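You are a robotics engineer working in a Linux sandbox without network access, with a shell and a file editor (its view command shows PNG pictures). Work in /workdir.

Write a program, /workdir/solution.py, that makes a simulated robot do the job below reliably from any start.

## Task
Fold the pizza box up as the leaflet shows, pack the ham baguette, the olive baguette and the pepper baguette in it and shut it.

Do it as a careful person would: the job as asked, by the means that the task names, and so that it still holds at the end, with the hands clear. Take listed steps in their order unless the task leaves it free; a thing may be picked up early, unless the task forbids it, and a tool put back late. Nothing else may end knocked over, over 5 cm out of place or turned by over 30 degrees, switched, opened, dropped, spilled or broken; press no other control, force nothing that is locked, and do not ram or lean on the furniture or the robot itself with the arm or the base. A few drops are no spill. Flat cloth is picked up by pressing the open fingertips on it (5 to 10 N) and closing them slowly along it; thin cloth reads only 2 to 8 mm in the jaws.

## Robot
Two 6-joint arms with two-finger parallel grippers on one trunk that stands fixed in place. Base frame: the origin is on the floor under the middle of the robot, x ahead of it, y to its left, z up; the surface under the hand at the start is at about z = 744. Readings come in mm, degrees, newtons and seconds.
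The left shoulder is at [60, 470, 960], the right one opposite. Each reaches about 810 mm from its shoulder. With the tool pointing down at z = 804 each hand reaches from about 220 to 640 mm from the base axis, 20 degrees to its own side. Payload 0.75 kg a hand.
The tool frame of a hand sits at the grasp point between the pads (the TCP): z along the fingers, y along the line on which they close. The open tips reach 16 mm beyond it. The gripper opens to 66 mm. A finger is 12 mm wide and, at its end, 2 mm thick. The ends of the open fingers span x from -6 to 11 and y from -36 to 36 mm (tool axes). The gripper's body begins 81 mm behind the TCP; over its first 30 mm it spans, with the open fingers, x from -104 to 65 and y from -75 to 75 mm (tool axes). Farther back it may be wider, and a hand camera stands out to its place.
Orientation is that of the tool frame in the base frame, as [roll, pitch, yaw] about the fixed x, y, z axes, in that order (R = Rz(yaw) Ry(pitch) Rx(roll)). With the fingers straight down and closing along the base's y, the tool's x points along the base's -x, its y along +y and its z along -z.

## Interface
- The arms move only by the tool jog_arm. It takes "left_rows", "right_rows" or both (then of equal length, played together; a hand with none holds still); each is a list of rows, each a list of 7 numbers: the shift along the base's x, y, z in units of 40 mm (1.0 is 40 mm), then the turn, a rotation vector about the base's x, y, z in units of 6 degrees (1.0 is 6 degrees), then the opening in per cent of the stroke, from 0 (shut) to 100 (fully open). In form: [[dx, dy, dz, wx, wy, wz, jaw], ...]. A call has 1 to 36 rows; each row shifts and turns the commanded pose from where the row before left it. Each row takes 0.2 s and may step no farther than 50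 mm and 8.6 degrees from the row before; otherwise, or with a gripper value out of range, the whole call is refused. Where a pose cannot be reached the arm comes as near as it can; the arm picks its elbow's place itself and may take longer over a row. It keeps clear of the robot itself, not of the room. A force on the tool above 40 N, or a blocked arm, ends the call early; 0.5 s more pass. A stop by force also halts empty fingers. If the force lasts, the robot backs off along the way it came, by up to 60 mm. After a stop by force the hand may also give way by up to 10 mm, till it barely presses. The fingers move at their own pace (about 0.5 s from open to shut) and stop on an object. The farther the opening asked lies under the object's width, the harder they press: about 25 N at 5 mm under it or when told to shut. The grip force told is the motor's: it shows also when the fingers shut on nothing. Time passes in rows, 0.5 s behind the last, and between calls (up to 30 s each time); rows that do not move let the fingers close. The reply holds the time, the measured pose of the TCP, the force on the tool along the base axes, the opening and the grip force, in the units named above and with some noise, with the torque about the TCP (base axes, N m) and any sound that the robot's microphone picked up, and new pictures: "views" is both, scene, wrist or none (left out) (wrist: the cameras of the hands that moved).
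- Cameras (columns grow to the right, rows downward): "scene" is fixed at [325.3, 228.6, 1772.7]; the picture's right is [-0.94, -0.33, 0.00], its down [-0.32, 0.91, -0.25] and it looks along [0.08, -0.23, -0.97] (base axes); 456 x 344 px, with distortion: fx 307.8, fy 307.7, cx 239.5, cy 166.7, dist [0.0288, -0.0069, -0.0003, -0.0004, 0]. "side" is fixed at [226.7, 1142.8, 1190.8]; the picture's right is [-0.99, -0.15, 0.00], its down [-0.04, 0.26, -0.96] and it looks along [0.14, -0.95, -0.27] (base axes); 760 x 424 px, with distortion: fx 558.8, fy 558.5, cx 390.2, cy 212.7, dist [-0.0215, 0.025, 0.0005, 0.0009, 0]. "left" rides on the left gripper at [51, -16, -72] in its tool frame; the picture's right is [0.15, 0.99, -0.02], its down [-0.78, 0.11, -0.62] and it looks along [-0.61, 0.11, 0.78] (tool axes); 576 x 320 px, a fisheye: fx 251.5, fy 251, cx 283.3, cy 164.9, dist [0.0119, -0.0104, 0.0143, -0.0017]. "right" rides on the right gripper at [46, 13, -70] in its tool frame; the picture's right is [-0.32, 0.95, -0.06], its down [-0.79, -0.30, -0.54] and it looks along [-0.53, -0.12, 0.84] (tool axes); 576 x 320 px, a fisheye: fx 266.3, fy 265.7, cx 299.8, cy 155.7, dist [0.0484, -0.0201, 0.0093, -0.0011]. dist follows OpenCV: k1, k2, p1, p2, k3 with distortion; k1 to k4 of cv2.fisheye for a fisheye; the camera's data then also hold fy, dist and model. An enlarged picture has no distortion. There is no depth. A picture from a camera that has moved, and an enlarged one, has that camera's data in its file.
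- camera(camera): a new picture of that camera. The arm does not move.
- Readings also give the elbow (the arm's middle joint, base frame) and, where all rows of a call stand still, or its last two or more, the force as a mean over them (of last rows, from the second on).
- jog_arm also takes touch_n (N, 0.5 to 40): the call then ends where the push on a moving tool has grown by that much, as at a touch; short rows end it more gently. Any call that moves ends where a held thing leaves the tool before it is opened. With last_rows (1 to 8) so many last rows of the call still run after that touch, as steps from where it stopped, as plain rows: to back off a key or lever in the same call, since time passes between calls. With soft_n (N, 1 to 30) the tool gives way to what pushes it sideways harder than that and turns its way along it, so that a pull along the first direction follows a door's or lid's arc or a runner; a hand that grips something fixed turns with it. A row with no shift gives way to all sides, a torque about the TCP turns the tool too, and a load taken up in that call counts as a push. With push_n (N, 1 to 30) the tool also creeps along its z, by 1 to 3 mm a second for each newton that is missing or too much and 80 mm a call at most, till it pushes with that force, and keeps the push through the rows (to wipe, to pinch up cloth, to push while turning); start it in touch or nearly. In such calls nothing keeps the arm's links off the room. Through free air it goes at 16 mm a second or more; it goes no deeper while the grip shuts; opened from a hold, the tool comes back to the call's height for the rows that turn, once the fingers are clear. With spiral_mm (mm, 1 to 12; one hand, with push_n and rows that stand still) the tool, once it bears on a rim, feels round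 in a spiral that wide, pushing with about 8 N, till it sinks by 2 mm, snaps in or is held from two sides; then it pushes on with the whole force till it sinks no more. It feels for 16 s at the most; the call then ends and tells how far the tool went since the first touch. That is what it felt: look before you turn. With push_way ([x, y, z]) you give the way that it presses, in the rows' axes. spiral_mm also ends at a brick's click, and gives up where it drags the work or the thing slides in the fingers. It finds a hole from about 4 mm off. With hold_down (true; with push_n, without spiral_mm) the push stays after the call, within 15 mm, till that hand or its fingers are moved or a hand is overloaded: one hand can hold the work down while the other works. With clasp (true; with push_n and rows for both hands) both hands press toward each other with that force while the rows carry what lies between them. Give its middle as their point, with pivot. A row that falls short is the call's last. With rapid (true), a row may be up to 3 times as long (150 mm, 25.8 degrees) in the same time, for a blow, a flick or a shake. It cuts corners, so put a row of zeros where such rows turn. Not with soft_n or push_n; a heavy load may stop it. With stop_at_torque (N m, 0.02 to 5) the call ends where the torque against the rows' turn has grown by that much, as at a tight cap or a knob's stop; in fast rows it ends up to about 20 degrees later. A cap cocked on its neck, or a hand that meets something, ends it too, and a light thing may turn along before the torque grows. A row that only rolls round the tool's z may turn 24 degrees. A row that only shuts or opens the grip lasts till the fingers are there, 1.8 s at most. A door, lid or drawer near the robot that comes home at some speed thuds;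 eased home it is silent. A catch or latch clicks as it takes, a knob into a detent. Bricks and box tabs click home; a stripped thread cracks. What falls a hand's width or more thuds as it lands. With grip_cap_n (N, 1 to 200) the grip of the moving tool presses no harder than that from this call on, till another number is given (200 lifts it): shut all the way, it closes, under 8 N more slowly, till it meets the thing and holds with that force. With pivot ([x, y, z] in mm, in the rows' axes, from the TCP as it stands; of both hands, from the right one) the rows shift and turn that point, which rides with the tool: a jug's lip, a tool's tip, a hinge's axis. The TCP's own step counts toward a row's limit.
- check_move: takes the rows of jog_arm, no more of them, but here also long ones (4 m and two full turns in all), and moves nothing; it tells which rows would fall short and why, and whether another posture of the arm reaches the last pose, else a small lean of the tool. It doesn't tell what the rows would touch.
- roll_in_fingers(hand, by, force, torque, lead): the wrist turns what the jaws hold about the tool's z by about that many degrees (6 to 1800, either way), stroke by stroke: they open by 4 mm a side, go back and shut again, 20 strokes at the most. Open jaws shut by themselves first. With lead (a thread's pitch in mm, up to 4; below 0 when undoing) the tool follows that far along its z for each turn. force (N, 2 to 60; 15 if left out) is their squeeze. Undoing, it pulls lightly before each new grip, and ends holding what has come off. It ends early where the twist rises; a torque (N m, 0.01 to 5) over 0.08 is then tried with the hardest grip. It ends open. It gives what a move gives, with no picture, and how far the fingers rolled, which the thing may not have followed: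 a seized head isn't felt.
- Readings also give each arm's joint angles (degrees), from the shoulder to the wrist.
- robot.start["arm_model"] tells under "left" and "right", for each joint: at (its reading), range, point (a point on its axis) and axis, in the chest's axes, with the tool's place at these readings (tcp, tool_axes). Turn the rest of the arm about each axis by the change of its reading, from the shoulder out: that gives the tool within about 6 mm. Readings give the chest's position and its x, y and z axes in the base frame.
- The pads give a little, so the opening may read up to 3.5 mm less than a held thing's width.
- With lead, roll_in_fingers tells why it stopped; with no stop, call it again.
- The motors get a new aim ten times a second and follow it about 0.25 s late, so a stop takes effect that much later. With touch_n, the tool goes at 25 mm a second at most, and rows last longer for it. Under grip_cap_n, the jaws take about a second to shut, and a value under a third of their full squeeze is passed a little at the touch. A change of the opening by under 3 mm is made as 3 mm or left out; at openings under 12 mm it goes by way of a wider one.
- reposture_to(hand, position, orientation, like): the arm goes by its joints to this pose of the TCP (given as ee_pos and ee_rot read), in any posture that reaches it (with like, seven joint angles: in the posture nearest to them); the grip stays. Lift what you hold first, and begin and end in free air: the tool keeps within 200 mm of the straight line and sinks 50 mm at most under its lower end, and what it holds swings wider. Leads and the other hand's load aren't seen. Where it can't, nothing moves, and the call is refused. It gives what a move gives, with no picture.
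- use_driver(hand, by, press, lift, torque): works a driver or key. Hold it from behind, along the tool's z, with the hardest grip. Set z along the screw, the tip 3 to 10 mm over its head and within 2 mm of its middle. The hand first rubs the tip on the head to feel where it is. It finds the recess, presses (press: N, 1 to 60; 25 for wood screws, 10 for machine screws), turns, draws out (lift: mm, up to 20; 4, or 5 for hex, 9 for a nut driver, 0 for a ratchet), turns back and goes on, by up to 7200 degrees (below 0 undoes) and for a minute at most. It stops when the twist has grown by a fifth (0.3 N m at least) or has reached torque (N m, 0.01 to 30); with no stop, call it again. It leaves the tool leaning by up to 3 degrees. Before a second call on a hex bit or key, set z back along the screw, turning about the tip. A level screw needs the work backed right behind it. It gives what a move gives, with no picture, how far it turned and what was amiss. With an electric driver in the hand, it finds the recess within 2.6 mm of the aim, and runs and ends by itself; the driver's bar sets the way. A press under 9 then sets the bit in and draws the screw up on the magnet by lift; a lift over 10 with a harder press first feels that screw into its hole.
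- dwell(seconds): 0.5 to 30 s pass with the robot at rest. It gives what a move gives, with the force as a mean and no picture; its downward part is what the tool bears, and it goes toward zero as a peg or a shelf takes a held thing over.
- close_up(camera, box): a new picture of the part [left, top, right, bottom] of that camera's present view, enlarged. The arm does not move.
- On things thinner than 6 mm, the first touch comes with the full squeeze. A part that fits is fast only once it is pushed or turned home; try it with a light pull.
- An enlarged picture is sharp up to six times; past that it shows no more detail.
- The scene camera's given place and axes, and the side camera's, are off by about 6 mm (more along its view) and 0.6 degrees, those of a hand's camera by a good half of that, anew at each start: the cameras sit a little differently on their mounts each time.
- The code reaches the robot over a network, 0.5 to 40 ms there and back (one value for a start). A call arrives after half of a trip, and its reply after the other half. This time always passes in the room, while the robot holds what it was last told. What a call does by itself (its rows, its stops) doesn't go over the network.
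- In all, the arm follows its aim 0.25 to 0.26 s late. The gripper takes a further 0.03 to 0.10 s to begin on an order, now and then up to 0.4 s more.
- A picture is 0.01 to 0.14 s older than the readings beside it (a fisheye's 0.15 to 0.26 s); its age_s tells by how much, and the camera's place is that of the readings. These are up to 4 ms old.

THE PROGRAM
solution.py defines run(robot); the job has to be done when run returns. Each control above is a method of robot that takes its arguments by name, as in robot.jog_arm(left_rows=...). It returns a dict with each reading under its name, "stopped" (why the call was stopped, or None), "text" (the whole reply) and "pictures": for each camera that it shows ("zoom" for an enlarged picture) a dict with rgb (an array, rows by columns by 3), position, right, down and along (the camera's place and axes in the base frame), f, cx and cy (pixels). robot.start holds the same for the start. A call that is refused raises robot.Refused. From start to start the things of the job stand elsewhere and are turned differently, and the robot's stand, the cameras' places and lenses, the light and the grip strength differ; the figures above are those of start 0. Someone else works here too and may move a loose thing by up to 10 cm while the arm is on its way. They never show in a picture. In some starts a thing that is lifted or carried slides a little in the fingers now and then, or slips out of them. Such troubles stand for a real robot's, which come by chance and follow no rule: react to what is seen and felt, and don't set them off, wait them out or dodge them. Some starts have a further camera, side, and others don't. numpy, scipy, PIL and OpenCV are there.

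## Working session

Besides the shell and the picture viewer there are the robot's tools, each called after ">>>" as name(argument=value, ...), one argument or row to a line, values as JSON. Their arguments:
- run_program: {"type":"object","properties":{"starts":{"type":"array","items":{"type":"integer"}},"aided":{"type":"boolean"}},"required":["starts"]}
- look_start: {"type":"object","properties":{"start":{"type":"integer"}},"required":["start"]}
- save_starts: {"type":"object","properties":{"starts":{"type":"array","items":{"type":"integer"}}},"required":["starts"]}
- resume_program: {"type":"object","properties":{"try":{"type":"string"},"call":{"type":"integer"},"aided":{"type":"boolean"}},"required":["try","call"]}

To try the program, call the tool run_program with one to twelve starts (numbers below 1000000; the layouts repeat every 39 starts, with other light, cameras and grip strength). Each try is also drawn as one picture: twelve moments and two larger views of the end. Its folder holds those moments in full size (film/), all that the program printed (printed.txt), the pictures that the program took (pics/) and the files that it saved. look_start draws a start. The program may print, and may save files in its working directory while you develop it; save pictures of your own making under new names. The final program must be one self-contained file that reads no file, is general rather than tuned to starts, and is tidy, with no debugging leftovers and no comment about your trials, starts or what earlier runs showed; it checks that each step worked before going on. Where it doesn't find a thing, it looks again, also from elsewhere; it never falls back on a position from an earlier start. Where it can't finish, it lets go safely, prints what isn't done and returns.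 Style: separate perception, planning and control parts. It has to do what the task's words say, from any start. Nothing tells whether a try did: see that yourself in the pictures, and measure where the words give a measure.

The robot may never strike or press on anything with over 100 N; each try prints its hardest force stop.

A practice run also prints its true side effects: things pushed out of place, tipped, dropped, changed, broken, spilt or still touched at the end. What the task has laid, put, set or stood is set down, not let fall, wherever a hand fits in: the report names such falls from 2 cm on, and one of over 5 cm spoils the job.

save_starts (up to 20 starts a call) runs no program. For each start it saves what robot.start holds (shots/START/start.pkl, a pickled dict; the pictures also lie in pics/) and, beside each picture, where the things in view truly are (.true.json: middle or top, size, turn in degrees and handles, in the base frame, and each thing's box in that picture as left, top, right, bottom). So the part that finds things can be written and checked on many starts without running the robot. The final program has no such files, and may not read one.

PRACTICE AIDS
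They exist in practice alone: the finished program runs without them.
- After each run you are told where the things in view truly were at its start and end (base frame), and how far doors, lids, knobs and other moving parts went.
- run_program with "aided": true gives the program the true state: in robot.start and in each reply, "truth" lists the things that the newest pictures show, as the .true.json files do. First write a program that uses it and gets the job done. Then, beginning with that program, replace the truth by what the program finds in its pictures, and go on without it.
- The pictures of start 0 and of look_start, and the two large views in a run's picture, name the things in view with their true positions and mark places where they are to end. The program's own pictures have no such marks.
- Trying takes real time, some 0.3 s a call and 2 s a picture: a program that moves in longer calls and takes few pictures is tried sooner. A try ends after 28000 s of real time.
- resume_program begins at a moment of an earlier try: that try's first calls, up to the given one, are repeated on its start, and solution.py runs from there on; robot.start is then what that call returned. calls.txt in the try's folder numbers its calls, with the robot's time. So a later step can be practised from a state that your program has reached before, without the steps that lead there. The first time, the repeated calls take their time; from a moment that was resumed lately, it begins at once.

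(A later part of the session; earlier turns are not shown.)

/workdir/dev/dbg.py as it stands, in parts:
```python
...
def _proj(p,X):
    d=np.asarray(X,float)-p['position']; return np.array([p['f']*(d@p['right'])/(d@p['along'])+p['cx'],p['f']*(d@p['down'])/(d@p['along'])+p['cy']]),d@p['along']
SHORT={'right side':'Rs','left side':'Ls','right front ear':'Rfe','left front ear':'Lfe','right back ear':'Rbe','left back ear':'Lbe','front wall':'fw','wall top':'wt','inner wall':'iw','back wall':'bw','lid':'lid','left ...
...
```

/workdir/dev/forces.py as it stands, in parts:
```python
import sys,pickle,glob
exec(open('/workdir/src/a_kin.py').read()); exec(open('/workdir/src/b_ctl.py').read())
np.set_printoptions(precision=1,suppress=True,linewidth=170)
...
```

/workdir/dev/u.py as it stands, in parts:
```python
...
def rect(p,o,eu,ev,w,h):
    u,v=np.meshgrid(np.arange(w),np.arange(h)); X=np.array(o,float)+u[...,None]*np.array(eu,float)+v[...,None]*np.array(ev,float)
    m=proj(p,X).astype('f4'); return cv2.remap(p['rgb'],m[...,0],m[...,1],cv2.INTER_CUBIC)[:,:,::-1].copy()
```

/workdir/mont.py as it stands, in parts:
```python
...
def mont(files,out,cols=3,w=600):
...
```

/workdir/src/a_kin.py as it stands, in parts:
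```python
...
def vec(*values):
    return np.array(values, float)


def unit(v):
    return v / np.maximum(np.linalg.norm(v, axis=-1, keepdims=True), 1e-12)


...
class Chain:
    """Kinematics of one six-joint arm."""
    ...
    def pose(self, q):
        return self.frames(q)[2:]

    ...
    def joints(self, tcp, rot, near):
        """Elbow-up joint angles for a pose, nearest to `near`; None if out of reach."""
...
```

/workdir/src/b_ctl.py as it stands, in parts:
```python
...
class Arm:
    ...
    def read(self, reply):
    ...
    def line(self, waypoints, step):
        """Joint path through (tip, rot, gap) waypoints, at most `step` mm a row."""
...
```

View /tmp/m.png

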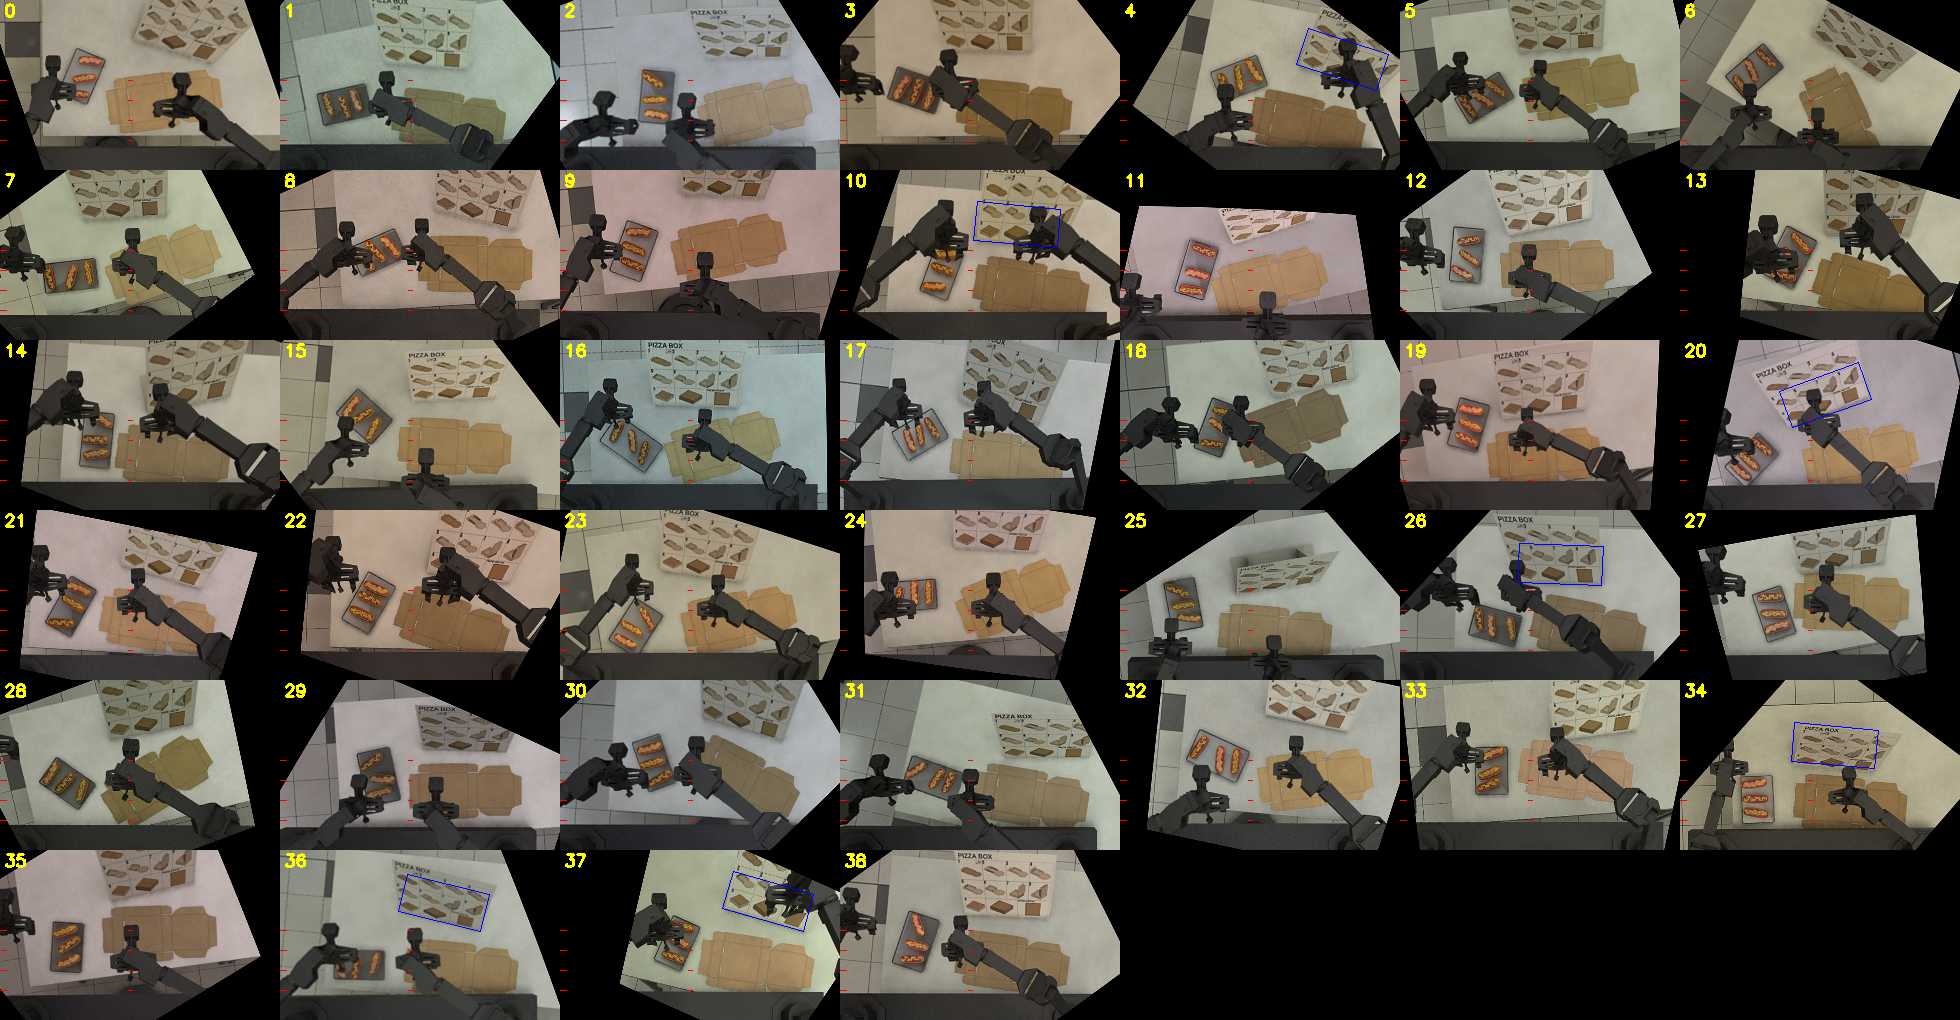

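```bash
cd /workdir && cat > dev/shape.py <<'EOF'
from dev.u import *
exec(open('/workdir/src/a_kin.py').read())
L=pickle.load(open('runs/005_start12/log.pkl','rb')); c=Chain([60,-470,960]); ims=[]
for n,nm,ax in((2,'g0',0),(7,'g90',1),(12,'c90',1)):
    p=pickle.load(open(f'runs/005_start12/s_{n:03d}_{nm}.pkl','rb')); p['rgb']=cv2.imread(f'runs/005_start12/s_{n:03d}_{nm}.png')[:,:,::-1].copy()
    r=L[n-2] if 'right_ee_pos' in L[n-2] else L[n-3]
    R=Rotation.from_euler('xyz',r['right_ee_rot'],degrees=True).as_matrix(); q=c.joints(np.array(r['right_ee_pos']),R,vec(40,20,80,0,80,0))+vec(1.97,.5,-.3,-5.24,-.8,4.6)
    t,R=c.pose(q); print(R.T@unit(t-p['position']))
    k=.4; im=rect(p,t-130*R[:,ax]-220*R[:,2],R[:,ax]*k,R[:,2]*k,600,640); im=(255*(im/255.)**.55).astype('u1')
    for u in range(-120,111,20): cv2.line(im,(int((u+130)/k),0),(int((u+130)/k),640),(0,200,255) if u==0 else (120,120,0)); cv2.putText(im,str(u),(int((u+130)/k)-12,632),0,.4,(0,0,255))
    for v in range(-200,21,20): cv2.line(im,(0,int((v+220)/k)),(600,int((v+220)/k)),(0,200,255) if v==0 else (120,120,0)); cv2.putText(im,str(v),(0,int((v+220)/k)),0,.4,(0,0,255))
    ims.append(im)
mont(ims,'/tmp/m.png',3,600)
EOF
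./py dev/shape.py
```

```text
[-0.15  0.92  0.36]
[-0.92 -0.14  0.37]
[-0.92 -0.15  0.37]
```

View /tmp/m.png

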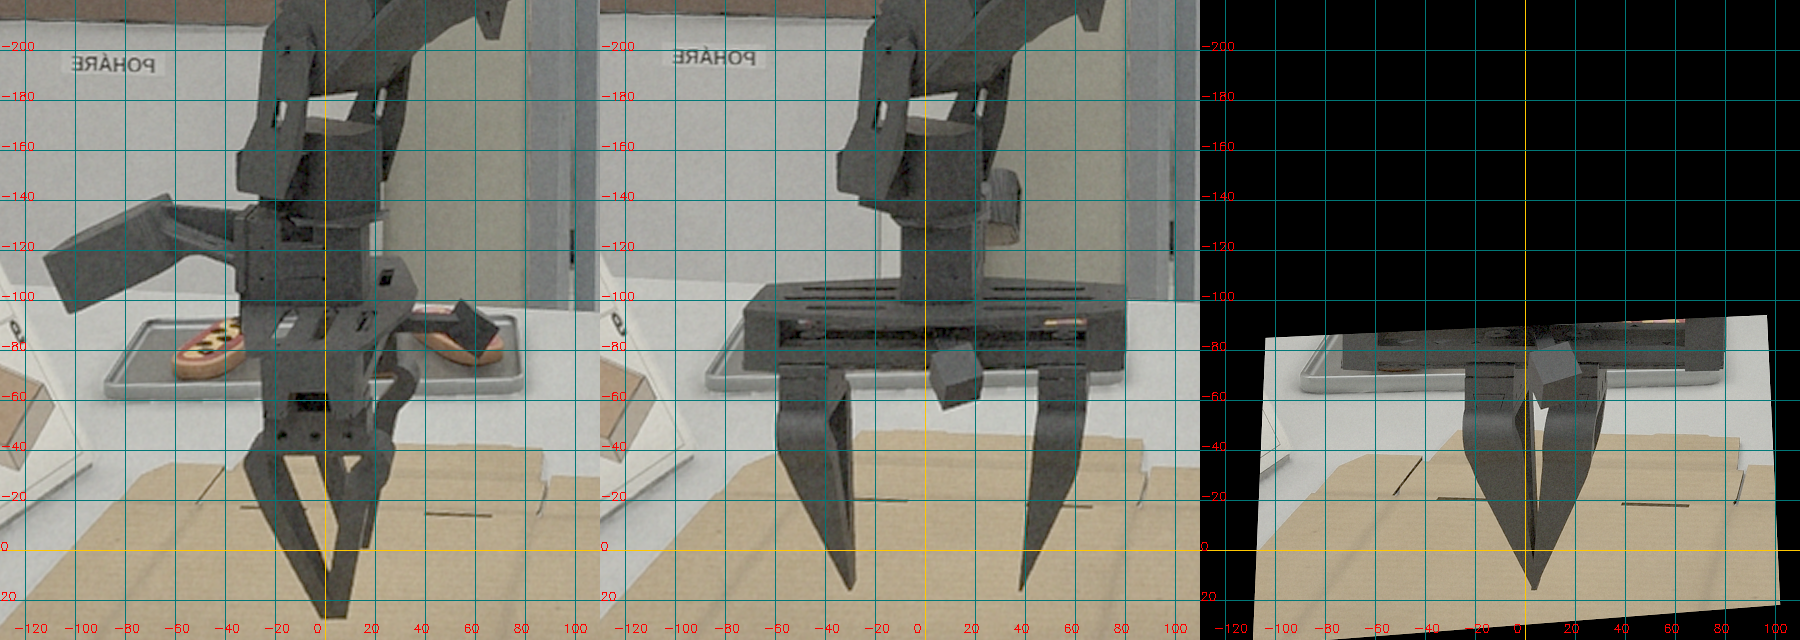

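```bash
cd /workdir && ls && ls src dev runs && cat src/a_kin.py src/b_ctl.py src/c_box.py
```

```text
__pycache__
dev
dry
last
mk
mont.py
pics
py
runs
shots
solution.py
src
start0
dev:
dbg.py
dry.py
e1.py
e2.py
e3.py
e4.py
e5.py
e6.py
e7.py
e8.py
fit0.py
fit1.py
forces.py
kin0.py
lib0.py
res.py
shape.py
top.py
u.py

runs:
003_start12
004_start12
005_start12
006_start12
006_start19
007_start12
008_start12
009_start12
010_start12
011_start12
012_start12
013_start12
014_start12
015_start12
016_start12
017_start12
018_start12
019_start12
020_start12
021_start12
022_start12

src:
a_kin.py
b_ctl.py
c_box.py
import cv2
import numpy as np
from scipy.ndimage import map_coordinates
from scipy.optimize import least_squares
from scipy.spatial.transform import Rotation

# ======================================================================================
# Geometry and kinematics (millimetres and degrees throughout)
# ======================================================================================

HANDS = ("left", "right")
UP = np.array([0.0, 0.0, 1.0])
DOWN = np.diag([-1.0, 1.0, -1.0])
FLANGE = np.array([[0.0, 0.0, 1.0], [0.0, 1.0, 0.0], [-1.0, 0.0, 0.0]])
UPPER_ARM = np.array([60.0, 0.0, 300.0])
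FOREARM = 300.0
HAND = 199.8
TIP = 16.0
STROKE = 66.0
JOINT_LOW = np.array([-175.0, -104.0, 2.0, -175.0, -105.0, -175.0])
JOINT_HIGH = np.array([175.0, 70.0, 178.0, 175.0, 126.0, 175.0])


def vec(*values):
    return np.array(values, float)


def unit(v):
    return v / np.maximum(np.linalg.norm(v, axis=-1, keepdims=True), 1e-12)


def sin(angle):
    return np.sin(np.radians(angle))


def cos(angle):
    return np.cos(np.radians(angle))


def atan2(y, x):
    return np.degrees(np.arctan2(y, x))


def wrap(angle, period=360.0):
    return (angle + period / 2) % period - period / 2


def rx(angle):
    c, s = cos(angle), sin(angle)
    return np.array([[1, 0, 0], [0, c, -s], [0, s, c]])


def ry(angle):
    c, s = cos(angle), sin(angle)
    return np.array([[c, 0, s], [0, 1, 0], [-s, 0, c]])


def rz(angle):
    c, s = cos(angle), sin(angle)
    return np.array([[c, -s, 0], [s, c, 0], [0, 0, 1]])


def turn(rotvec):
    """Rotation matrix of a rotation vector."""
    return cv2.Rodrigues(np.radians(np.asarray(rotvec, float)))[0]


def turn_of(matrix):
    """Rotation vector of a rotation matrix."""
    return np.degrees(Rotation.from_matrix(matrix).as_rotvec())


def lean(heading, tilt):
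    """Rotation that swings a downward tool's tip by `tilt` towards `heading`."""
    return turn(tilt * vec(sin(heading), -cos(heading), 0))


class Chain:
    """Kinematics of one six-joint arm."""

    def __init__(self, shoulder):
        self.shoulder = np.asarray(shoulder, float)

    def frames(self, q):
        """Points on and directions of the joint axes, then the TCP's place and axes."""
        r0 = rz(q[0])
        elbow = self.shoulder + r0 @ ry(q[1]) @ UPPER_ARM
        r2 = r0 @ ry(q[1] + q[2] - 90)
        wrist = elbow + FOREARM * r2[:, 0]
        r4 = r2 @ rx(q[3]) @ ry(q[4])
        points = np.array([self.shoulder, self.shoulder, elbow, wrist, wrist, wrist])
        axes = np.array([UP, r0[:, 1], r0[:, 1], r2[:, 0], r4[:, 1], r4[:, 0]])
        return points, axes, wrist + HAND * r4[:, 0], r4 @ rx(q[5]) @ FLANGE

    def pose(self, q):
        return self.frames(q)[2:]

    def jacobian(self, q):
        points, axes, tcp, _ = self.frames(q)
        return np.c_[np.radians(np.cross(axes, tcp - points)), axes].T

    def gravity(self, q):
        """Approximate torque of the arm's own weight on each joint."""
        points, axes, tcp, rot = self.frames(q)
        masses = ((0.79, points[1] + 0.69 * (points[2] - points[1]), 2),
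                  (0.73, points[2] + 0.62 * (points[3] - points[2]), 3),
                  (0.72, tcp + rot @ vec(-10, 0, -100), 6))
        torque = np.zeros(6)
        for mass, centre, n in masses:
            arm = centre - points[:n]
            torque[:n] += 9.81e-3 * mass * (arm[:, 0] * axes[:n, 1] - arm[:, 1] * axes[:n, 0])
        return torque

    def joints(self, tcp, rot, near):
        """Elbow-up joint angles for a pose, nearest to `near`; None if out of reach."""
        wrist = tcp - HAND * rot[:, 2] - self.shoulder
        upper, span = np.linalg.norm(UPPER_ARM), np.linalg.norm(wrist)
        if not 60 < span < upper + FOREARM - 0.5:
            return None
        crook = atan2(UPPER_ARM[0], UPPER_ARM[2])
        rise = np.degrees(np.arccos((upper ** 2 + span ** 2 - FOREARM ** 2) / (2 * upper * span)))
        bend = np.degrees(np.arccos((upper ** 2 + FOREARM ** 2 - span ** 2) / (2 * upper * FOREARM)))
        q0 = atan2(wrist[1], wrist[0])
        q1 = 90 - atan2(wrist[2], np.hypot(wrist[0], wrist[1])) - rise - crook
        q2 = 180 - bend + crook
        m = (rz(q0) @ ry(q1 + q2 - 90)).T @ rot @ FLANGE.T
        q3, q5 = atan2(m[1, 0], -m[2, 0]), atan2(m[0, 1], m[0, 2])
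        q4 = atan2(np.hypot(m[0, 1], m[0, 2]), m[0, 0])
        options = [near + wrap(vec(q0, q1, q2, *w) - near) for w in ((q3, q4, q5), (q3 + 180, -q4, q5 + 180))]
        return min(options, key=lambda q: np.abs(q - near).sum())


# ======================================================================================
# Control
# ======================================================================================


class Trouble(Exception):
    """A step cannot be carried out."""


class Servo:
    """Makes up for the soft joints: their give under load, and their friction.

    It learns the offset between the robot's commanded pose and the one tracked here (6 numbers)
    and how much the friction of the shoulder and the elbow differs from the usual (2 numbers).
    """

    GIVE = vec(0.25, 0.2, 0.12, 0.4, 0.2, 2.0)
    FRICTION = vec(0.17, 0.48, 0.4, 0.2, 0.25, 0.2)
    LOAD_FRICTION = vec(0, 0.09, 0, 0, 0, 0)
    SCATTER = vec(0.16, 0.22, 0.3, 0.33, 0.26, 0.4)

    def __init__(self, chain):
        self.chain = chain
        self.mean = np.zeros(8)
        self.cov = np.diag(vec(3, 3, 7, 1.3, 1.3, 0.7, 0.08, 0.08) ** 2)

    def band(self, q):
        extra = vec(0, *self.mean[6:], 0, 0, 0)
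        return self.FRICTION + self.LOAD_FRICTION * np.abs(self.chain.gravity(q)) + extra

    def command(self, q, sense, push):
        """The pose to command so that joints moving in `sense` rest at `q` and press with `push`."""
        torque = self.chain.gravity(q) - np.degrees(self.chain.jacobian(q)[:3].T @ push) / 1000
        tcp, rot = self.chain.pose(q - self.GIVE * torque + self.band(q) * sense)
        return tcp - self.mean[:3], rot @ turn(-self.mean[3:6])

    def learn(self, wanted, reached, sense, travel):
        """Update from the end of a move through free air."""
        use = travel > self.band(reached) + 0.3
        if not use.any() or abs(reached[4]) < 12 or reached[2] < 25:
            return
        inverse = np.linalg.inv(self.chain.jacobian(reached))
        inverse[:, 3:] = inverse[:, 3:] @ self.chain.pose(reached)[1]
        h = np.c_[inverse, -np.diag(sense)[:, 1:3]][use]
        gain = self.cov @ h.T @ np.linalg.inv(h @ self.cov @ h.T + np.diag(self.SCATTER[use] ** 2))
        self.mean = self.mean + gain @ (reached - wanted)[use]
        self.cov = self.cov - gain @ h @ self.cov + np.diag(vec(0.1, 0.1, 0.15, 0.02, 0.02, 0.02, 0, 0) ** 2)

    def forget_offset(self):
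        self.mean[:6] = 0
        self.cov = np.diag(vec(6, 6, 10, 1.5, 1.5, 1, 0.05, 0.05) ** 2)


class Arm:
    """One arm. Poses are true ones, of the point midway between the fingertips."""

    def __init__(self, name, start):
        self.name = name
        model = start["arm_model"][name]
        self.chain = Chain(vec(*start["chest position"]) + vec(*model["point"][1]))
        self.signs = np.where([1, 0, 0, 1, 0, 1], np.sign(model["axis"][0][2]), 1)
        self.servo = Servo(self.chain)
        self.zero_error = np.zeros(6)
        self.read(start)
        self.gap = self.width
        self.restart()

    def read(self, reply):
        rot = Rotation.from_euler("xyz", reply[self.name + "_ee_rot"], degrees=True).as_matrix()
        self.read_pose = vec(*reply[self.name + "_ee_pos"]), rot
        coarse = vec(*reply[self.name + "_joint angles"])[[0, 1, 3, 4, 5, 6]] * self.signs
        fine = self.chain.joints(*self.read_pose, coarse)
        self.q_read = coarse if fine is None or np.abs(fine - coarse).max() > 3 else fine
        self.width = reply[self.name + "_grip_width"]
        self.force = vec(*reply[self.name + "_contact_force"])

    def restart(self):
        """Take up the commanded pose afresh from where the arm rests."""
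        self.sense, self.travel, self.push = np.zeros(6), np.zeros(6), np.zeros(3)
        self.q_aim = self.q_read.copy()
        self.sent = self.servo.command(self.q_read, self.sense, self.push)

    @property
    def q(self):
        return self.q_read + self.zero_error

    def tip_pose(self, q):
        tcp, rot = self.chain.pose(q)
        return tcp + TIP * rot[:, 2], rot

    @property
    def pose(self):
        return self.tip_pose(self.q)

    @property
    def aim(self):
        return self.tip_pose(self.q_aim + self.zero_error)

    def solve(self, tip, rot, near):
        return self.chain.joints(tip - TIP * rot[:, 2], rot, near)

    def line(self, waypoints, step):
        """Joint path through (tip, rot, gap) waypoints, at most `step` mm a row."""
        (tip, rot), gap, q = self.aim, self.gap, self.q_aim + self.zero_error
        path = []
        for to_tip, to_rot, to_gap in waypoints:
            swing = turn_of(to_rot @ rot.T)
            n = int(np.ceil(max(np.linalg.norm(to_tip - tip) / step, np.linalg.norm(swing) / min(step, 5.5),
                                abs(to_gap - gap) / (3 * step), 1e-3) - 1e-6))
            for t in np.arange(1, n + 1) / n:
                before, q = q, self.solve(tip + t * (to_tip - tip), turn(t * swing) @ rot, q)
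                if q is None or np.abs(q - before).max() > 20 or np.any(q - self.zero_error < JOINT_LOW) or np.any(q - self.zero_error > JOINT_HIGH):
                    raise Trouble(f"the {self.name} hand cannot reach {np.round(to_tip)}")
                path.append((q, gap + t * (to_gap - gap)))
            tip, rot, gap = to_tip, to_rot, to_gap
        return path

    def rows_to(self, q, gap):
        """The rows that take the joints to `q`, with sag and friction made up for."""
        q = q - self.zero_error
        change = q - self.q_aim
        sense = np.where(np.abs(change) > 0.01, np.sign(change), self.sense)
        self.travel = np.where(sense == self.sense, self.travel, 0) + np.abs(change)
        tcp, rot = self.servo.command(q, sense, self.push)
        shift, swing = tcp - self.sent[0], turn_of(rot @ self.sent[1].T)
        self.sense, self.q_aim, self.sent, self.gap = sense, q, (tcp, rot), gap
        n = int(max(np.linalg.norm(shift) / 49, np.linalg.norm(swing) / 8.5)) + 1
        return [[*(shift / 40 / n).tolist(), *(swing / 6 / n).tolist(), self.jaw]] * n

    @property
    def jaw(self):
        return float(np.clip(100 * self.gap / STROKE, 0, 100))


class Rig:
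    """The robot's two arms and its cameras."""

    def __init__(self, robot):
        self.robot = robot
        self.arms = {name: Arm(name, robot.start) for name in HANDS}
        self.left, self.right = self.arms["left"], self.arms["right"]
        self.heard = ""

    def call(self, control, **arguments):
        reply = getattr(self.robot, control)(**arguments)
        if "left_ee_pos" in reply:
            for arm in self.arms.values():
                arm.read(reply)
        return reply

    def play(self, paths, free=False, **options):
        """Run joint paths ({arm: [(q, gap), ...]}) together."""
        length = max(len(path) for path in paths.values())
        rows = {arm: [] for arm in paths}
        for i in range(length):
            for arm, path in paths.items():
                rows[arm] += arm.rows_to(*path[min(i, len(path) - 1)])
            count = max(len(r) for r in rows.values())
            for arm in paths:
                rows[arm] += [[0.0] * 6 + [arm.jaw]] * (count - len(rows[arm]))
            if count > 32 or i == length - 1:
                reply = self.call("jog_arm", **{arm.name + "_rows": r for arm, r in rows.items()}, **options)
                if reply["stopped"] or "out of reach" in reply["text"]:
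                    for arm in paths:
                        arm.servo.forget_offset()
                        arm.restart()
                    raise Trouble(f"a move was stopped: {reply['stopped'] or 'out of reach'}")
                rows = {arm: [] for arm in paths}
        if free:
            for arm in paths:
                arm.servo.learn(arm.q_aim, arm.q_read, arm.sense, arm.travel)
        for arm in paths:
            arm.travel = np.zeros(6)

    def follow(self, arm, waypoints, step=8.0, **options):
        self.play({arm: arm.line(waypoints, step)}, **options)

    def go(self, arm, tip=None, rot=None, gap=None, step=8.0, **options):
        """Straight move; what is left out stays as it is."""
        aim_tip, aim_rot = arm.aim
        target = (aim_tip if tip is None else tip, aim_rot if rot is None else rot, arm.gap if gap is None else gap)
        self.follow(arm, [target], step, **options)

    def touch_down(self, arm, depth):
        """Lower the hand by up to `depth` until it stops following; tells whether it touched."""
        start, lags = arm.aim[0], [arm.pose[0][2] - arm.aim[0][2]]
        for drop in np.arange(2.5, depth + 6, 2.5):
            self.go(arm, start - drop * UP, step=2.5)
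            lags.append(arm.pose[0][2] - arm.aim[0][2])
            if len(lags) > 2 and lags[-1] - lags[-3] > 3.2 and lags[-1] > 2.5:
                return True
        return False

    def bear(self, arm, newtons):
        """Press straight down from where the hand rests, with the shoulder alone driving."""
        arm.q_aim, arm.sense, arm.push = arm.q_read.copy(), vec(0, 1, 0, 0, 0, 0), -newtons * UP
        self.play({arm: [(arm.q, arm.gap)]})



# ======================================================================================
# The box: its cut, in the frame of its base (x to the far side, y to the front wall)
# ======================================================================================

CARD = 3.2


def mirrored(half):
    return half + [(-x, y) for x, y in reversed(half)]


def cut_panels():
    """Each panel's parent, a point on its crease, its way from the crease, and its flat outline."""
    panels = {
        "base": (None, (0, 0), (0, 1), mirrored([(91.5, -96.5), (91.5, 96.5)])),
        "front": ("base", (0, 96.5), (0, 1), mirrored([(93, 96.5), (93, 144.5)])),
        "rim": ("front", (0, 144.5), (0, 1), mirrored([(88.6, 144.5), (88.6, 151.4)])),
        "inner": ("rim", (0, 151.4), (0, 1), mirrored([(88.6, 151.4), (86, 196.4)])),
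        "back": ("base", (0, -96.5), (0, -1), mirrored([(91, -145), (91, -96.5)])),
        "lid": ("back", (0, -145), (0, -1), mirrored([(87.3, -326.2), (87.3, -145)])),
        "flap": ("lid", (0, -326.2), (0, -1), mirrored([(70.7, -365.3), (82, -326.2)]))}
    for s, side in ((1, "far"), (-1, "near")):
        for name, parent, crease, way, outline in (
                (side, "base", (91.5, 0), (1, 0), [(91.5, -93.2), (139.5, -93.2), (139.5, 93.2), (91.5, 93.2)]),
                (side + " front ear", side, (116.3, 93.2), (0, 1),
                 [(94.8, 93.2), (137.9, 93.2), (137.9, 132.5), (128, 152.3), (94.8, 152.3)]),
                (side + " back ear", side, (116.3, -93.2), (0, -1),
                 [(94.8, -147.5), (128, -147.5), (137.9, -129), (137.9, -93.2), (94.8, -93.2)]),
                (side + " wing", "lid", (87.3, -236), (1, 0),
                 [(87.3, -318.5), (127.2, -304.3), (127.2, -194), (120.5, -180), (112, -166.5), (102.5, -156.5),
                  (87.3, -150.5)])):
            panels[name] = (parent, (s * crease[0], crease[1]), (s * way[0], way[1]),
                            [(s * x, y) for x, y in outline][::s])
    return {name: (parent, vec(*crease, 0), vec(*way, 0), np.c_[outline, np.zeros(len(outline))])
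            for name, (parent, crease, way, outline) in panels.items()}


PANELS = cut_panels()


class Box:
    """Where the box stands (the table's point under its middle) and how far each crease is folded."""

    def __init__(self, origin, yaw, folds=None):
        self.origin, self.yaw = np.array(origin, float), float(yaw)
        self.folds = dict(folds or dict.fromkeys(PANELS, 0.0))

    @property
    def rot(self):
        return rz(self.yaw)

    def at(self, x, y, z=0.0):
        return self.origin + self.rot @ vec(x, y, z)

    def local(self, points):
        return (points - self.origin) @ self.rot

    def folded(self, changes):
        return Box(self.origin, self.yaw, {**self.folds, **changes})

    def frame(self, name):
        """Rotation and shift that take a panel's flat coordinates to the base frame."""
        parent, crease, way, _ = PANELS[name]
        if parent is None:
            return self.rot, self.origin + CARD / 2 * UP
        rot, shift = self.frame(parent)
        fold = turn(self.folds[name] * vec(way[1], -way[0], 0))
        return rot @ fold, shift + rot @ (crease - fold @ crease)

    def place(self, name, points):
        rot, shift = self.frame(name)
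        return np.asarray(points, float) @ rot.T + shift
```

```bash
cd /workdir && cat dev/dbg.py dev/e7.py dev/e8.py mk last dry
```

```text
import pickle
np.set_printoptions(precision=1,suppress=True,linewidth=170)
LOG=[];OUT=open('out.txt','w')
def say(*a): print(*a,file=OUT,flush=True)
_call=Rig.call
def _logged(self,control,**kw):
    r=_call(self,control,**kw); self.last=r
    LOG.append(dict({k:v for k,v in r.items() if k!='pictures'},name=control,kw=kw,TF=dict(TF),st={h:dict(q=a.q,q_read=a.q_read,q_aim=a.q_aim,sense=a.sense,travel=a.travel,sent=a.sent,gap=a.gap,mean=a.servo.mean.copy(),cov=a.servo.cov.copy(),zero=a.zero_error,push=a.push.copy(),pose=a.pose,aim=a.aim) for h,a in self.arms.items()}))
    ex=[l for l in r['text'].split('\n') if not l.startswith(('left_','right_','chest','time','truth')) and 'joints allow' not in l and l!='taken' and 'of its own' not in l or 'sound' in l or 'heard' in l]
    if ex: say('  #',len(LOG),ex)
    return r
Rig.call=_logged
def savelog(): pickle.dump(LOG,open('log.pkl','wb'))
def _proj(p,X):
    d=np.asarray(X,float)-p['position']; return np.array([p['f']*(d@p['right'])/(d@p['along'])+p['cx'],p['f']*(d@p['down'])/(d@p['along'])+p['cy']]),d@p['along']
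SHORT={'right side':'Rs','left side':'Ls','right front ear':'Rfe','left front ear':'Lfe','right back ear':'Rbe','left back ear':'Lbe','front wall':'fw','wall top':'wt','inner wall':'iw','back wall':'bw','lid':'lid','left lid wing':'Lw','right lid wing':'Rw','lid flap':'flap'}
def tstate(r):
    t={x['name']:x for x in r.get('truth',[])}; b=t.get('pizza box',{})
    return (f"box {b['centre'][0]:.0f},{b['centre'][1]:.0f},{wrap(b['yaw']-180):.0f} "+(f"t{b['tilt']} " if b['tilt'] else '') if b else '')+' '.join(f"{s}={t['pizza box '+n]['now']:.3g}" for n,s in SHORT.items() if 'pizza box '+n in t and abs(t['pizza box '+n]['now'])>.5)
def keep(p,name):
    cv2.imwrite(f's_{len(LOG):03d}_{name}.png',p['rgb'][:,:,::-1]); pickle.dump({k:v for k,v in p.items() if k!='rgb'},open(f's_{len(LOG):03d}_{name}.pkl','wb'))
def snap(rig,name,at,size=250,cam='side',arm=None):
    if not hasattr(rig,'_c'): rig._c=dict(rig.robot.start['pictures'])
    if cam in HANDS: r=rig.call('camera',camera=cam); keep(r['pictures'][cam],name)
    else:
        if cam not in rig._c: rig._c[cam]=rig.call('camera',camera=cam)['pictures'][cam]
        p=rig._c[cam]; u,z=_proj(p,at); H,W=p['rgb'].shape[:2]; w=min(W/2,size/2*p['f']/z); h=w*H/W
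        u=np.clip(u,[w,h],[W-w,H-h])
        r=rig.call('close_up',camera=cam,box=[int(u[0]-w),int(u[1]-h),int(u[0]+w),int(u[1]+h)]); keep(r['pictures']['zoom'],name)
    say(len(LOG),name,tstate(r),*([] if arm is None else ['| err',arm.pose[0]-arm.aim[0],'F',arm.force,'w',arm.width]))
NAMES={'right side':'near','left side':'far','right front ear':'near front ear','left front ear':'far front ear','right back ear':'near back ear','left back ear':'far back ear','front wall':'front','wall top':'rim','inner wall':'inner','back wall':'back','lid':'lid','left lid wing':'far wing','right lid wing':'near wing','lid flap':'flap'}
TF=dict.fromkeys(PANELS,0.)
def truebox(r):
    t={x['name']:x for x in r['truth']}; b=t['pizza box']; seen={m:t['pizza box '+n] for n,m in NAMES.items() if 'pizza box '+n in t}
    TF.update({m:v['now'] for m,v in seen.items()})
    z=(sum(b['foot_top_z'])+b['centre'][2])/3-1.6
    def ok(m):
        p=PANELS[m][0]; return p=='base' or p in seen and ok(p)
    f=lambda x:np.concatenate([x[:2]-b['centre'][:2],[wrap(x[2]-b['yaw']+180)]]+[(Box([*x[:2],z],x[2],TF).place(m,PANELS[m][1])-v['pivot'])[:2] for m,v in seen.items() if ok(m)])
    x=least_squares(f,[*b['centre'][:2],wrap(b['yaw']-180)]).x; return Box([*x[:2],z],x[2],TF)
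def tbox(rig):
    b=truebox(rig.last); return b.origin,b.yaw
def tell(rig,name,arm):
    say(len(LOG),name,tstate(rig.last),'| err',arm.pose[0]-arm.aim[0],'w',arm.width,rig.last.get(arm.name+'_gripper_force'))
def ang(rig,s):
    t={x['name']:x for x in rig.last.get('truth',[])}
    for n,k in SHORT.items():
        if k==s and 'pizza box '+n in t: return t['pizza box '+n]['now']
    return np.nan
RESUME=None
_init=Rig.__init__
def _resumed(self,robot):
    self.last=robot.start
    if RESUME is None: return _init(self,robot)
    robot.start.setdefault('arm_model',RESUME['arm_model']); _init(self,robot); LOG.extend([None]*RESUME['n']); TF.update(RESUME['TF']); self._c=RESUME['cams']
    for h,a in self.arms.items():
        s=RESUME['st'][h]; a.q_aim,a.sense,a.sent,a.gap,a.servo.mean,a.servo.cov,a.zero_error=[s[k] for k in('q_aim','sense','sent','gap','mean','cov','zero')]; a.push=s.get('push',np.zeros(3))
Rig.__init__=_resumed
def run(robot):
    rig=Rig(robot); L,R=rig.left,rig.right
    R.zero_error=vec(1.97,.5,-.3,-5.24,-.8,4.6); L.zero_error=vec(-1.33,.25,-.5,4.6,.73,-.8)
    try:
        for p,pl in zip(([380,-200,900],[300,-330,850],[450,-300,900],[400,-250,820]),([380,200,900],[300,130,850],[450,150,900],[400,50,820])):
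            rig.play({R:R.line([(vec(*p),rz(60)@DOWN,66)],30),L:L.line([(vec(*pl),lean(-55,20)@rz(-55)@DOWN,66)],30)},free=True)
        o,yaw=tbox(rig); B=rz(yaw); W=lambda x,y,z:o+B@vec(x,y,z)
        rig.go(L,W(35,20,20),lean(-75,28)@rz(-75)@DOWN,66,step=15,free=True)
        rig.touch_down(L,25); rig.bear(L,8); rig.go(L,L.aim[0]+vec(25,45,0),step=3); rig.bear(L,22); tell(rig,'L',L)
        at=W(-125,-40,10)
        def pose(x,z,psi,al,sg):
            Rt=B@rz(psi)@lean(180,al)@lean(90,sg)@rz(-90)@DOWN
            return W(x,50,z)-Rt[:,1]*33+Rt[:,0]*6,Rt,66
        def both(ws,H,V,step=3):
            R.push=B@vec(-H,0,V); L.push=B@vec(H,0,-22)
            rig.play({R:R.line(ws,step),L:[(L.q_aim+L.zero_error,L.gap)]})
        for al,psi,H in((20,9,7),(20,14,11)):
            o,yaw=tbox(rig); B=rz(yaw+180)
            rig.follow(R,[pose(148,50,psi,al,0)],step=15,free=True); rig.follow(R,[pose(148,8,psi,al,0)],free=True)
            say('corner1-corner2',B.T@(12*R.aim[1][:,0]))
            rig.touch_down(R,15); z=R.pose[0][2]-pose(0,0,psi,al,0)[0][2]; rig.bear(R,4)
            both([pose(141,z,psi,al,0)],H,-4); tell(rig,'in',R)
            for sg,ps,x in((12,psi,140),(24,psi,139),(35,psi/2,137),(35,-1,136)):
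                both([pose(x,z,ps,al,sg)],H,-2); tell(rig,sg,R)
            snap(rig,'roll',at,150)
            both([pose(135,z,-1,27,35)],2,0); tell(rig,'eased',R)
            if ang(rig,'Rs')>3: break
            both([pose(150,z+5,-1,al,35)],0,0)
        else: return
        def P(a,d):
            al=min(27,80-a); return pose(91.5+48*cos(a)+1.6*sin(a)-d*sin(al+5),z-.8+1.6+48*sin(a)-1.6*cos(a)-d*cos(al+5),-1,max(al,0),np.interp(a,[30,70],[35,20]))
        now=7
        for top in(20,30,45,60,90,90,110,130):
            o,yaw=tbox(rig); B=rz(yaw+180)
            both([P(a,np.interp(a,[7,30],[7,14])) for a in np.linspace(now,top,8)],6,4*cos(top)); tell(rig,f'top{top}',R); say('   F',R.force)
            if top in(30,60,110): snap(rig,'t',at,250)
            if ang(rig,'Rs')<3: break
            now=max(7,top-45)
            both([P(a,np.interp(a,[7,30],[7,14])) for a in np.linspace(top,now,8)],2*(now<10),0); tell(rig,f'back{now}',R)
            if top==90: rig.call('dwell',seconds=30); say(ang(rig,'Rs'))
    finally: savelog()
def run(robot):
    rig=Rig(robot); L,R=rig.left,rig.right
    try:
        o,yaw=tbox(rig); B=rz(yaw+180); W=lambda x,y,z:o+B@vec(x,y,z); at=W(100,40,20)
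        def pose(x,z): 
            Rt=B@lean(180,5)@lean(90,10)@rz(-90)@DOWN
            return W(x,60,z)-Rt[:,1]*33+Rt[:,0]*6,Rt,66
        R.push[:]=0; L.push=-22*UP
        rig.follow(R,[pose(140,40)],step=4); tell(rig,'free',R)
        Rt=B@lean(-90,15)@rz(-90)@DOWN
        P=lambda a,r=34:(W(91.5+r*cos(a)+3*sin(a),60,2+r*sin(a)-3*cos(a)),Rt,0)
        for top,T in((136,0),(136,4),(136,10),(136,30),(136,90),(136,240)):
            a0=ang(rig,'Rs')-25
            rig.follow(R,[(W(145,60,50),Rt,0),P(a0,55)]+[P(a) for a in np.linspace(a0,top,14)],step=6); a1=ang(rig,'Rs')
            for i in range(0,T,30): rig.call('dwell',seconds=min(T,30))
            a2=ang(rig,'Rs')
            rig.follow(R,[P(a) for a in np.linspace(top,70,12)]+[(W(145,60,50),Rt,0)],step=6); say(T,a1,a2,ang(rig,'Rs'))
        for i in range(4): rig.call('dwell',seconds=30); say(ang(rig,'Rs'))
    finally: savelog()
#!/bin/bash
cd /workdir; cat src/[a-y]_*.py dev/dbg.py > solution.py
[ -n "$RES" ] && python3 dev/res.py $RES >> solution.py
cat "$@" >> solution.py; python3 -m py_compile solution.py
#!/bin/bash
cd /workdir; D=$(ls -d runs/* | sort -V | tail -1); echo $D; cat $D/out.txt | tr -s ' ' | sed 's/\.0\([], ]\)/\1/g'; tail -5 $D/printed.txt; ./py mont.py /tmp/m.png ${1:-4} ${2:-480} $(ls $D/s_*${3}*.png | sort -V)
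./py dev/dry.py ${S:-12} 2>&1 | tail -${T:-8} | grep -v "^ *[~^]*$"
```

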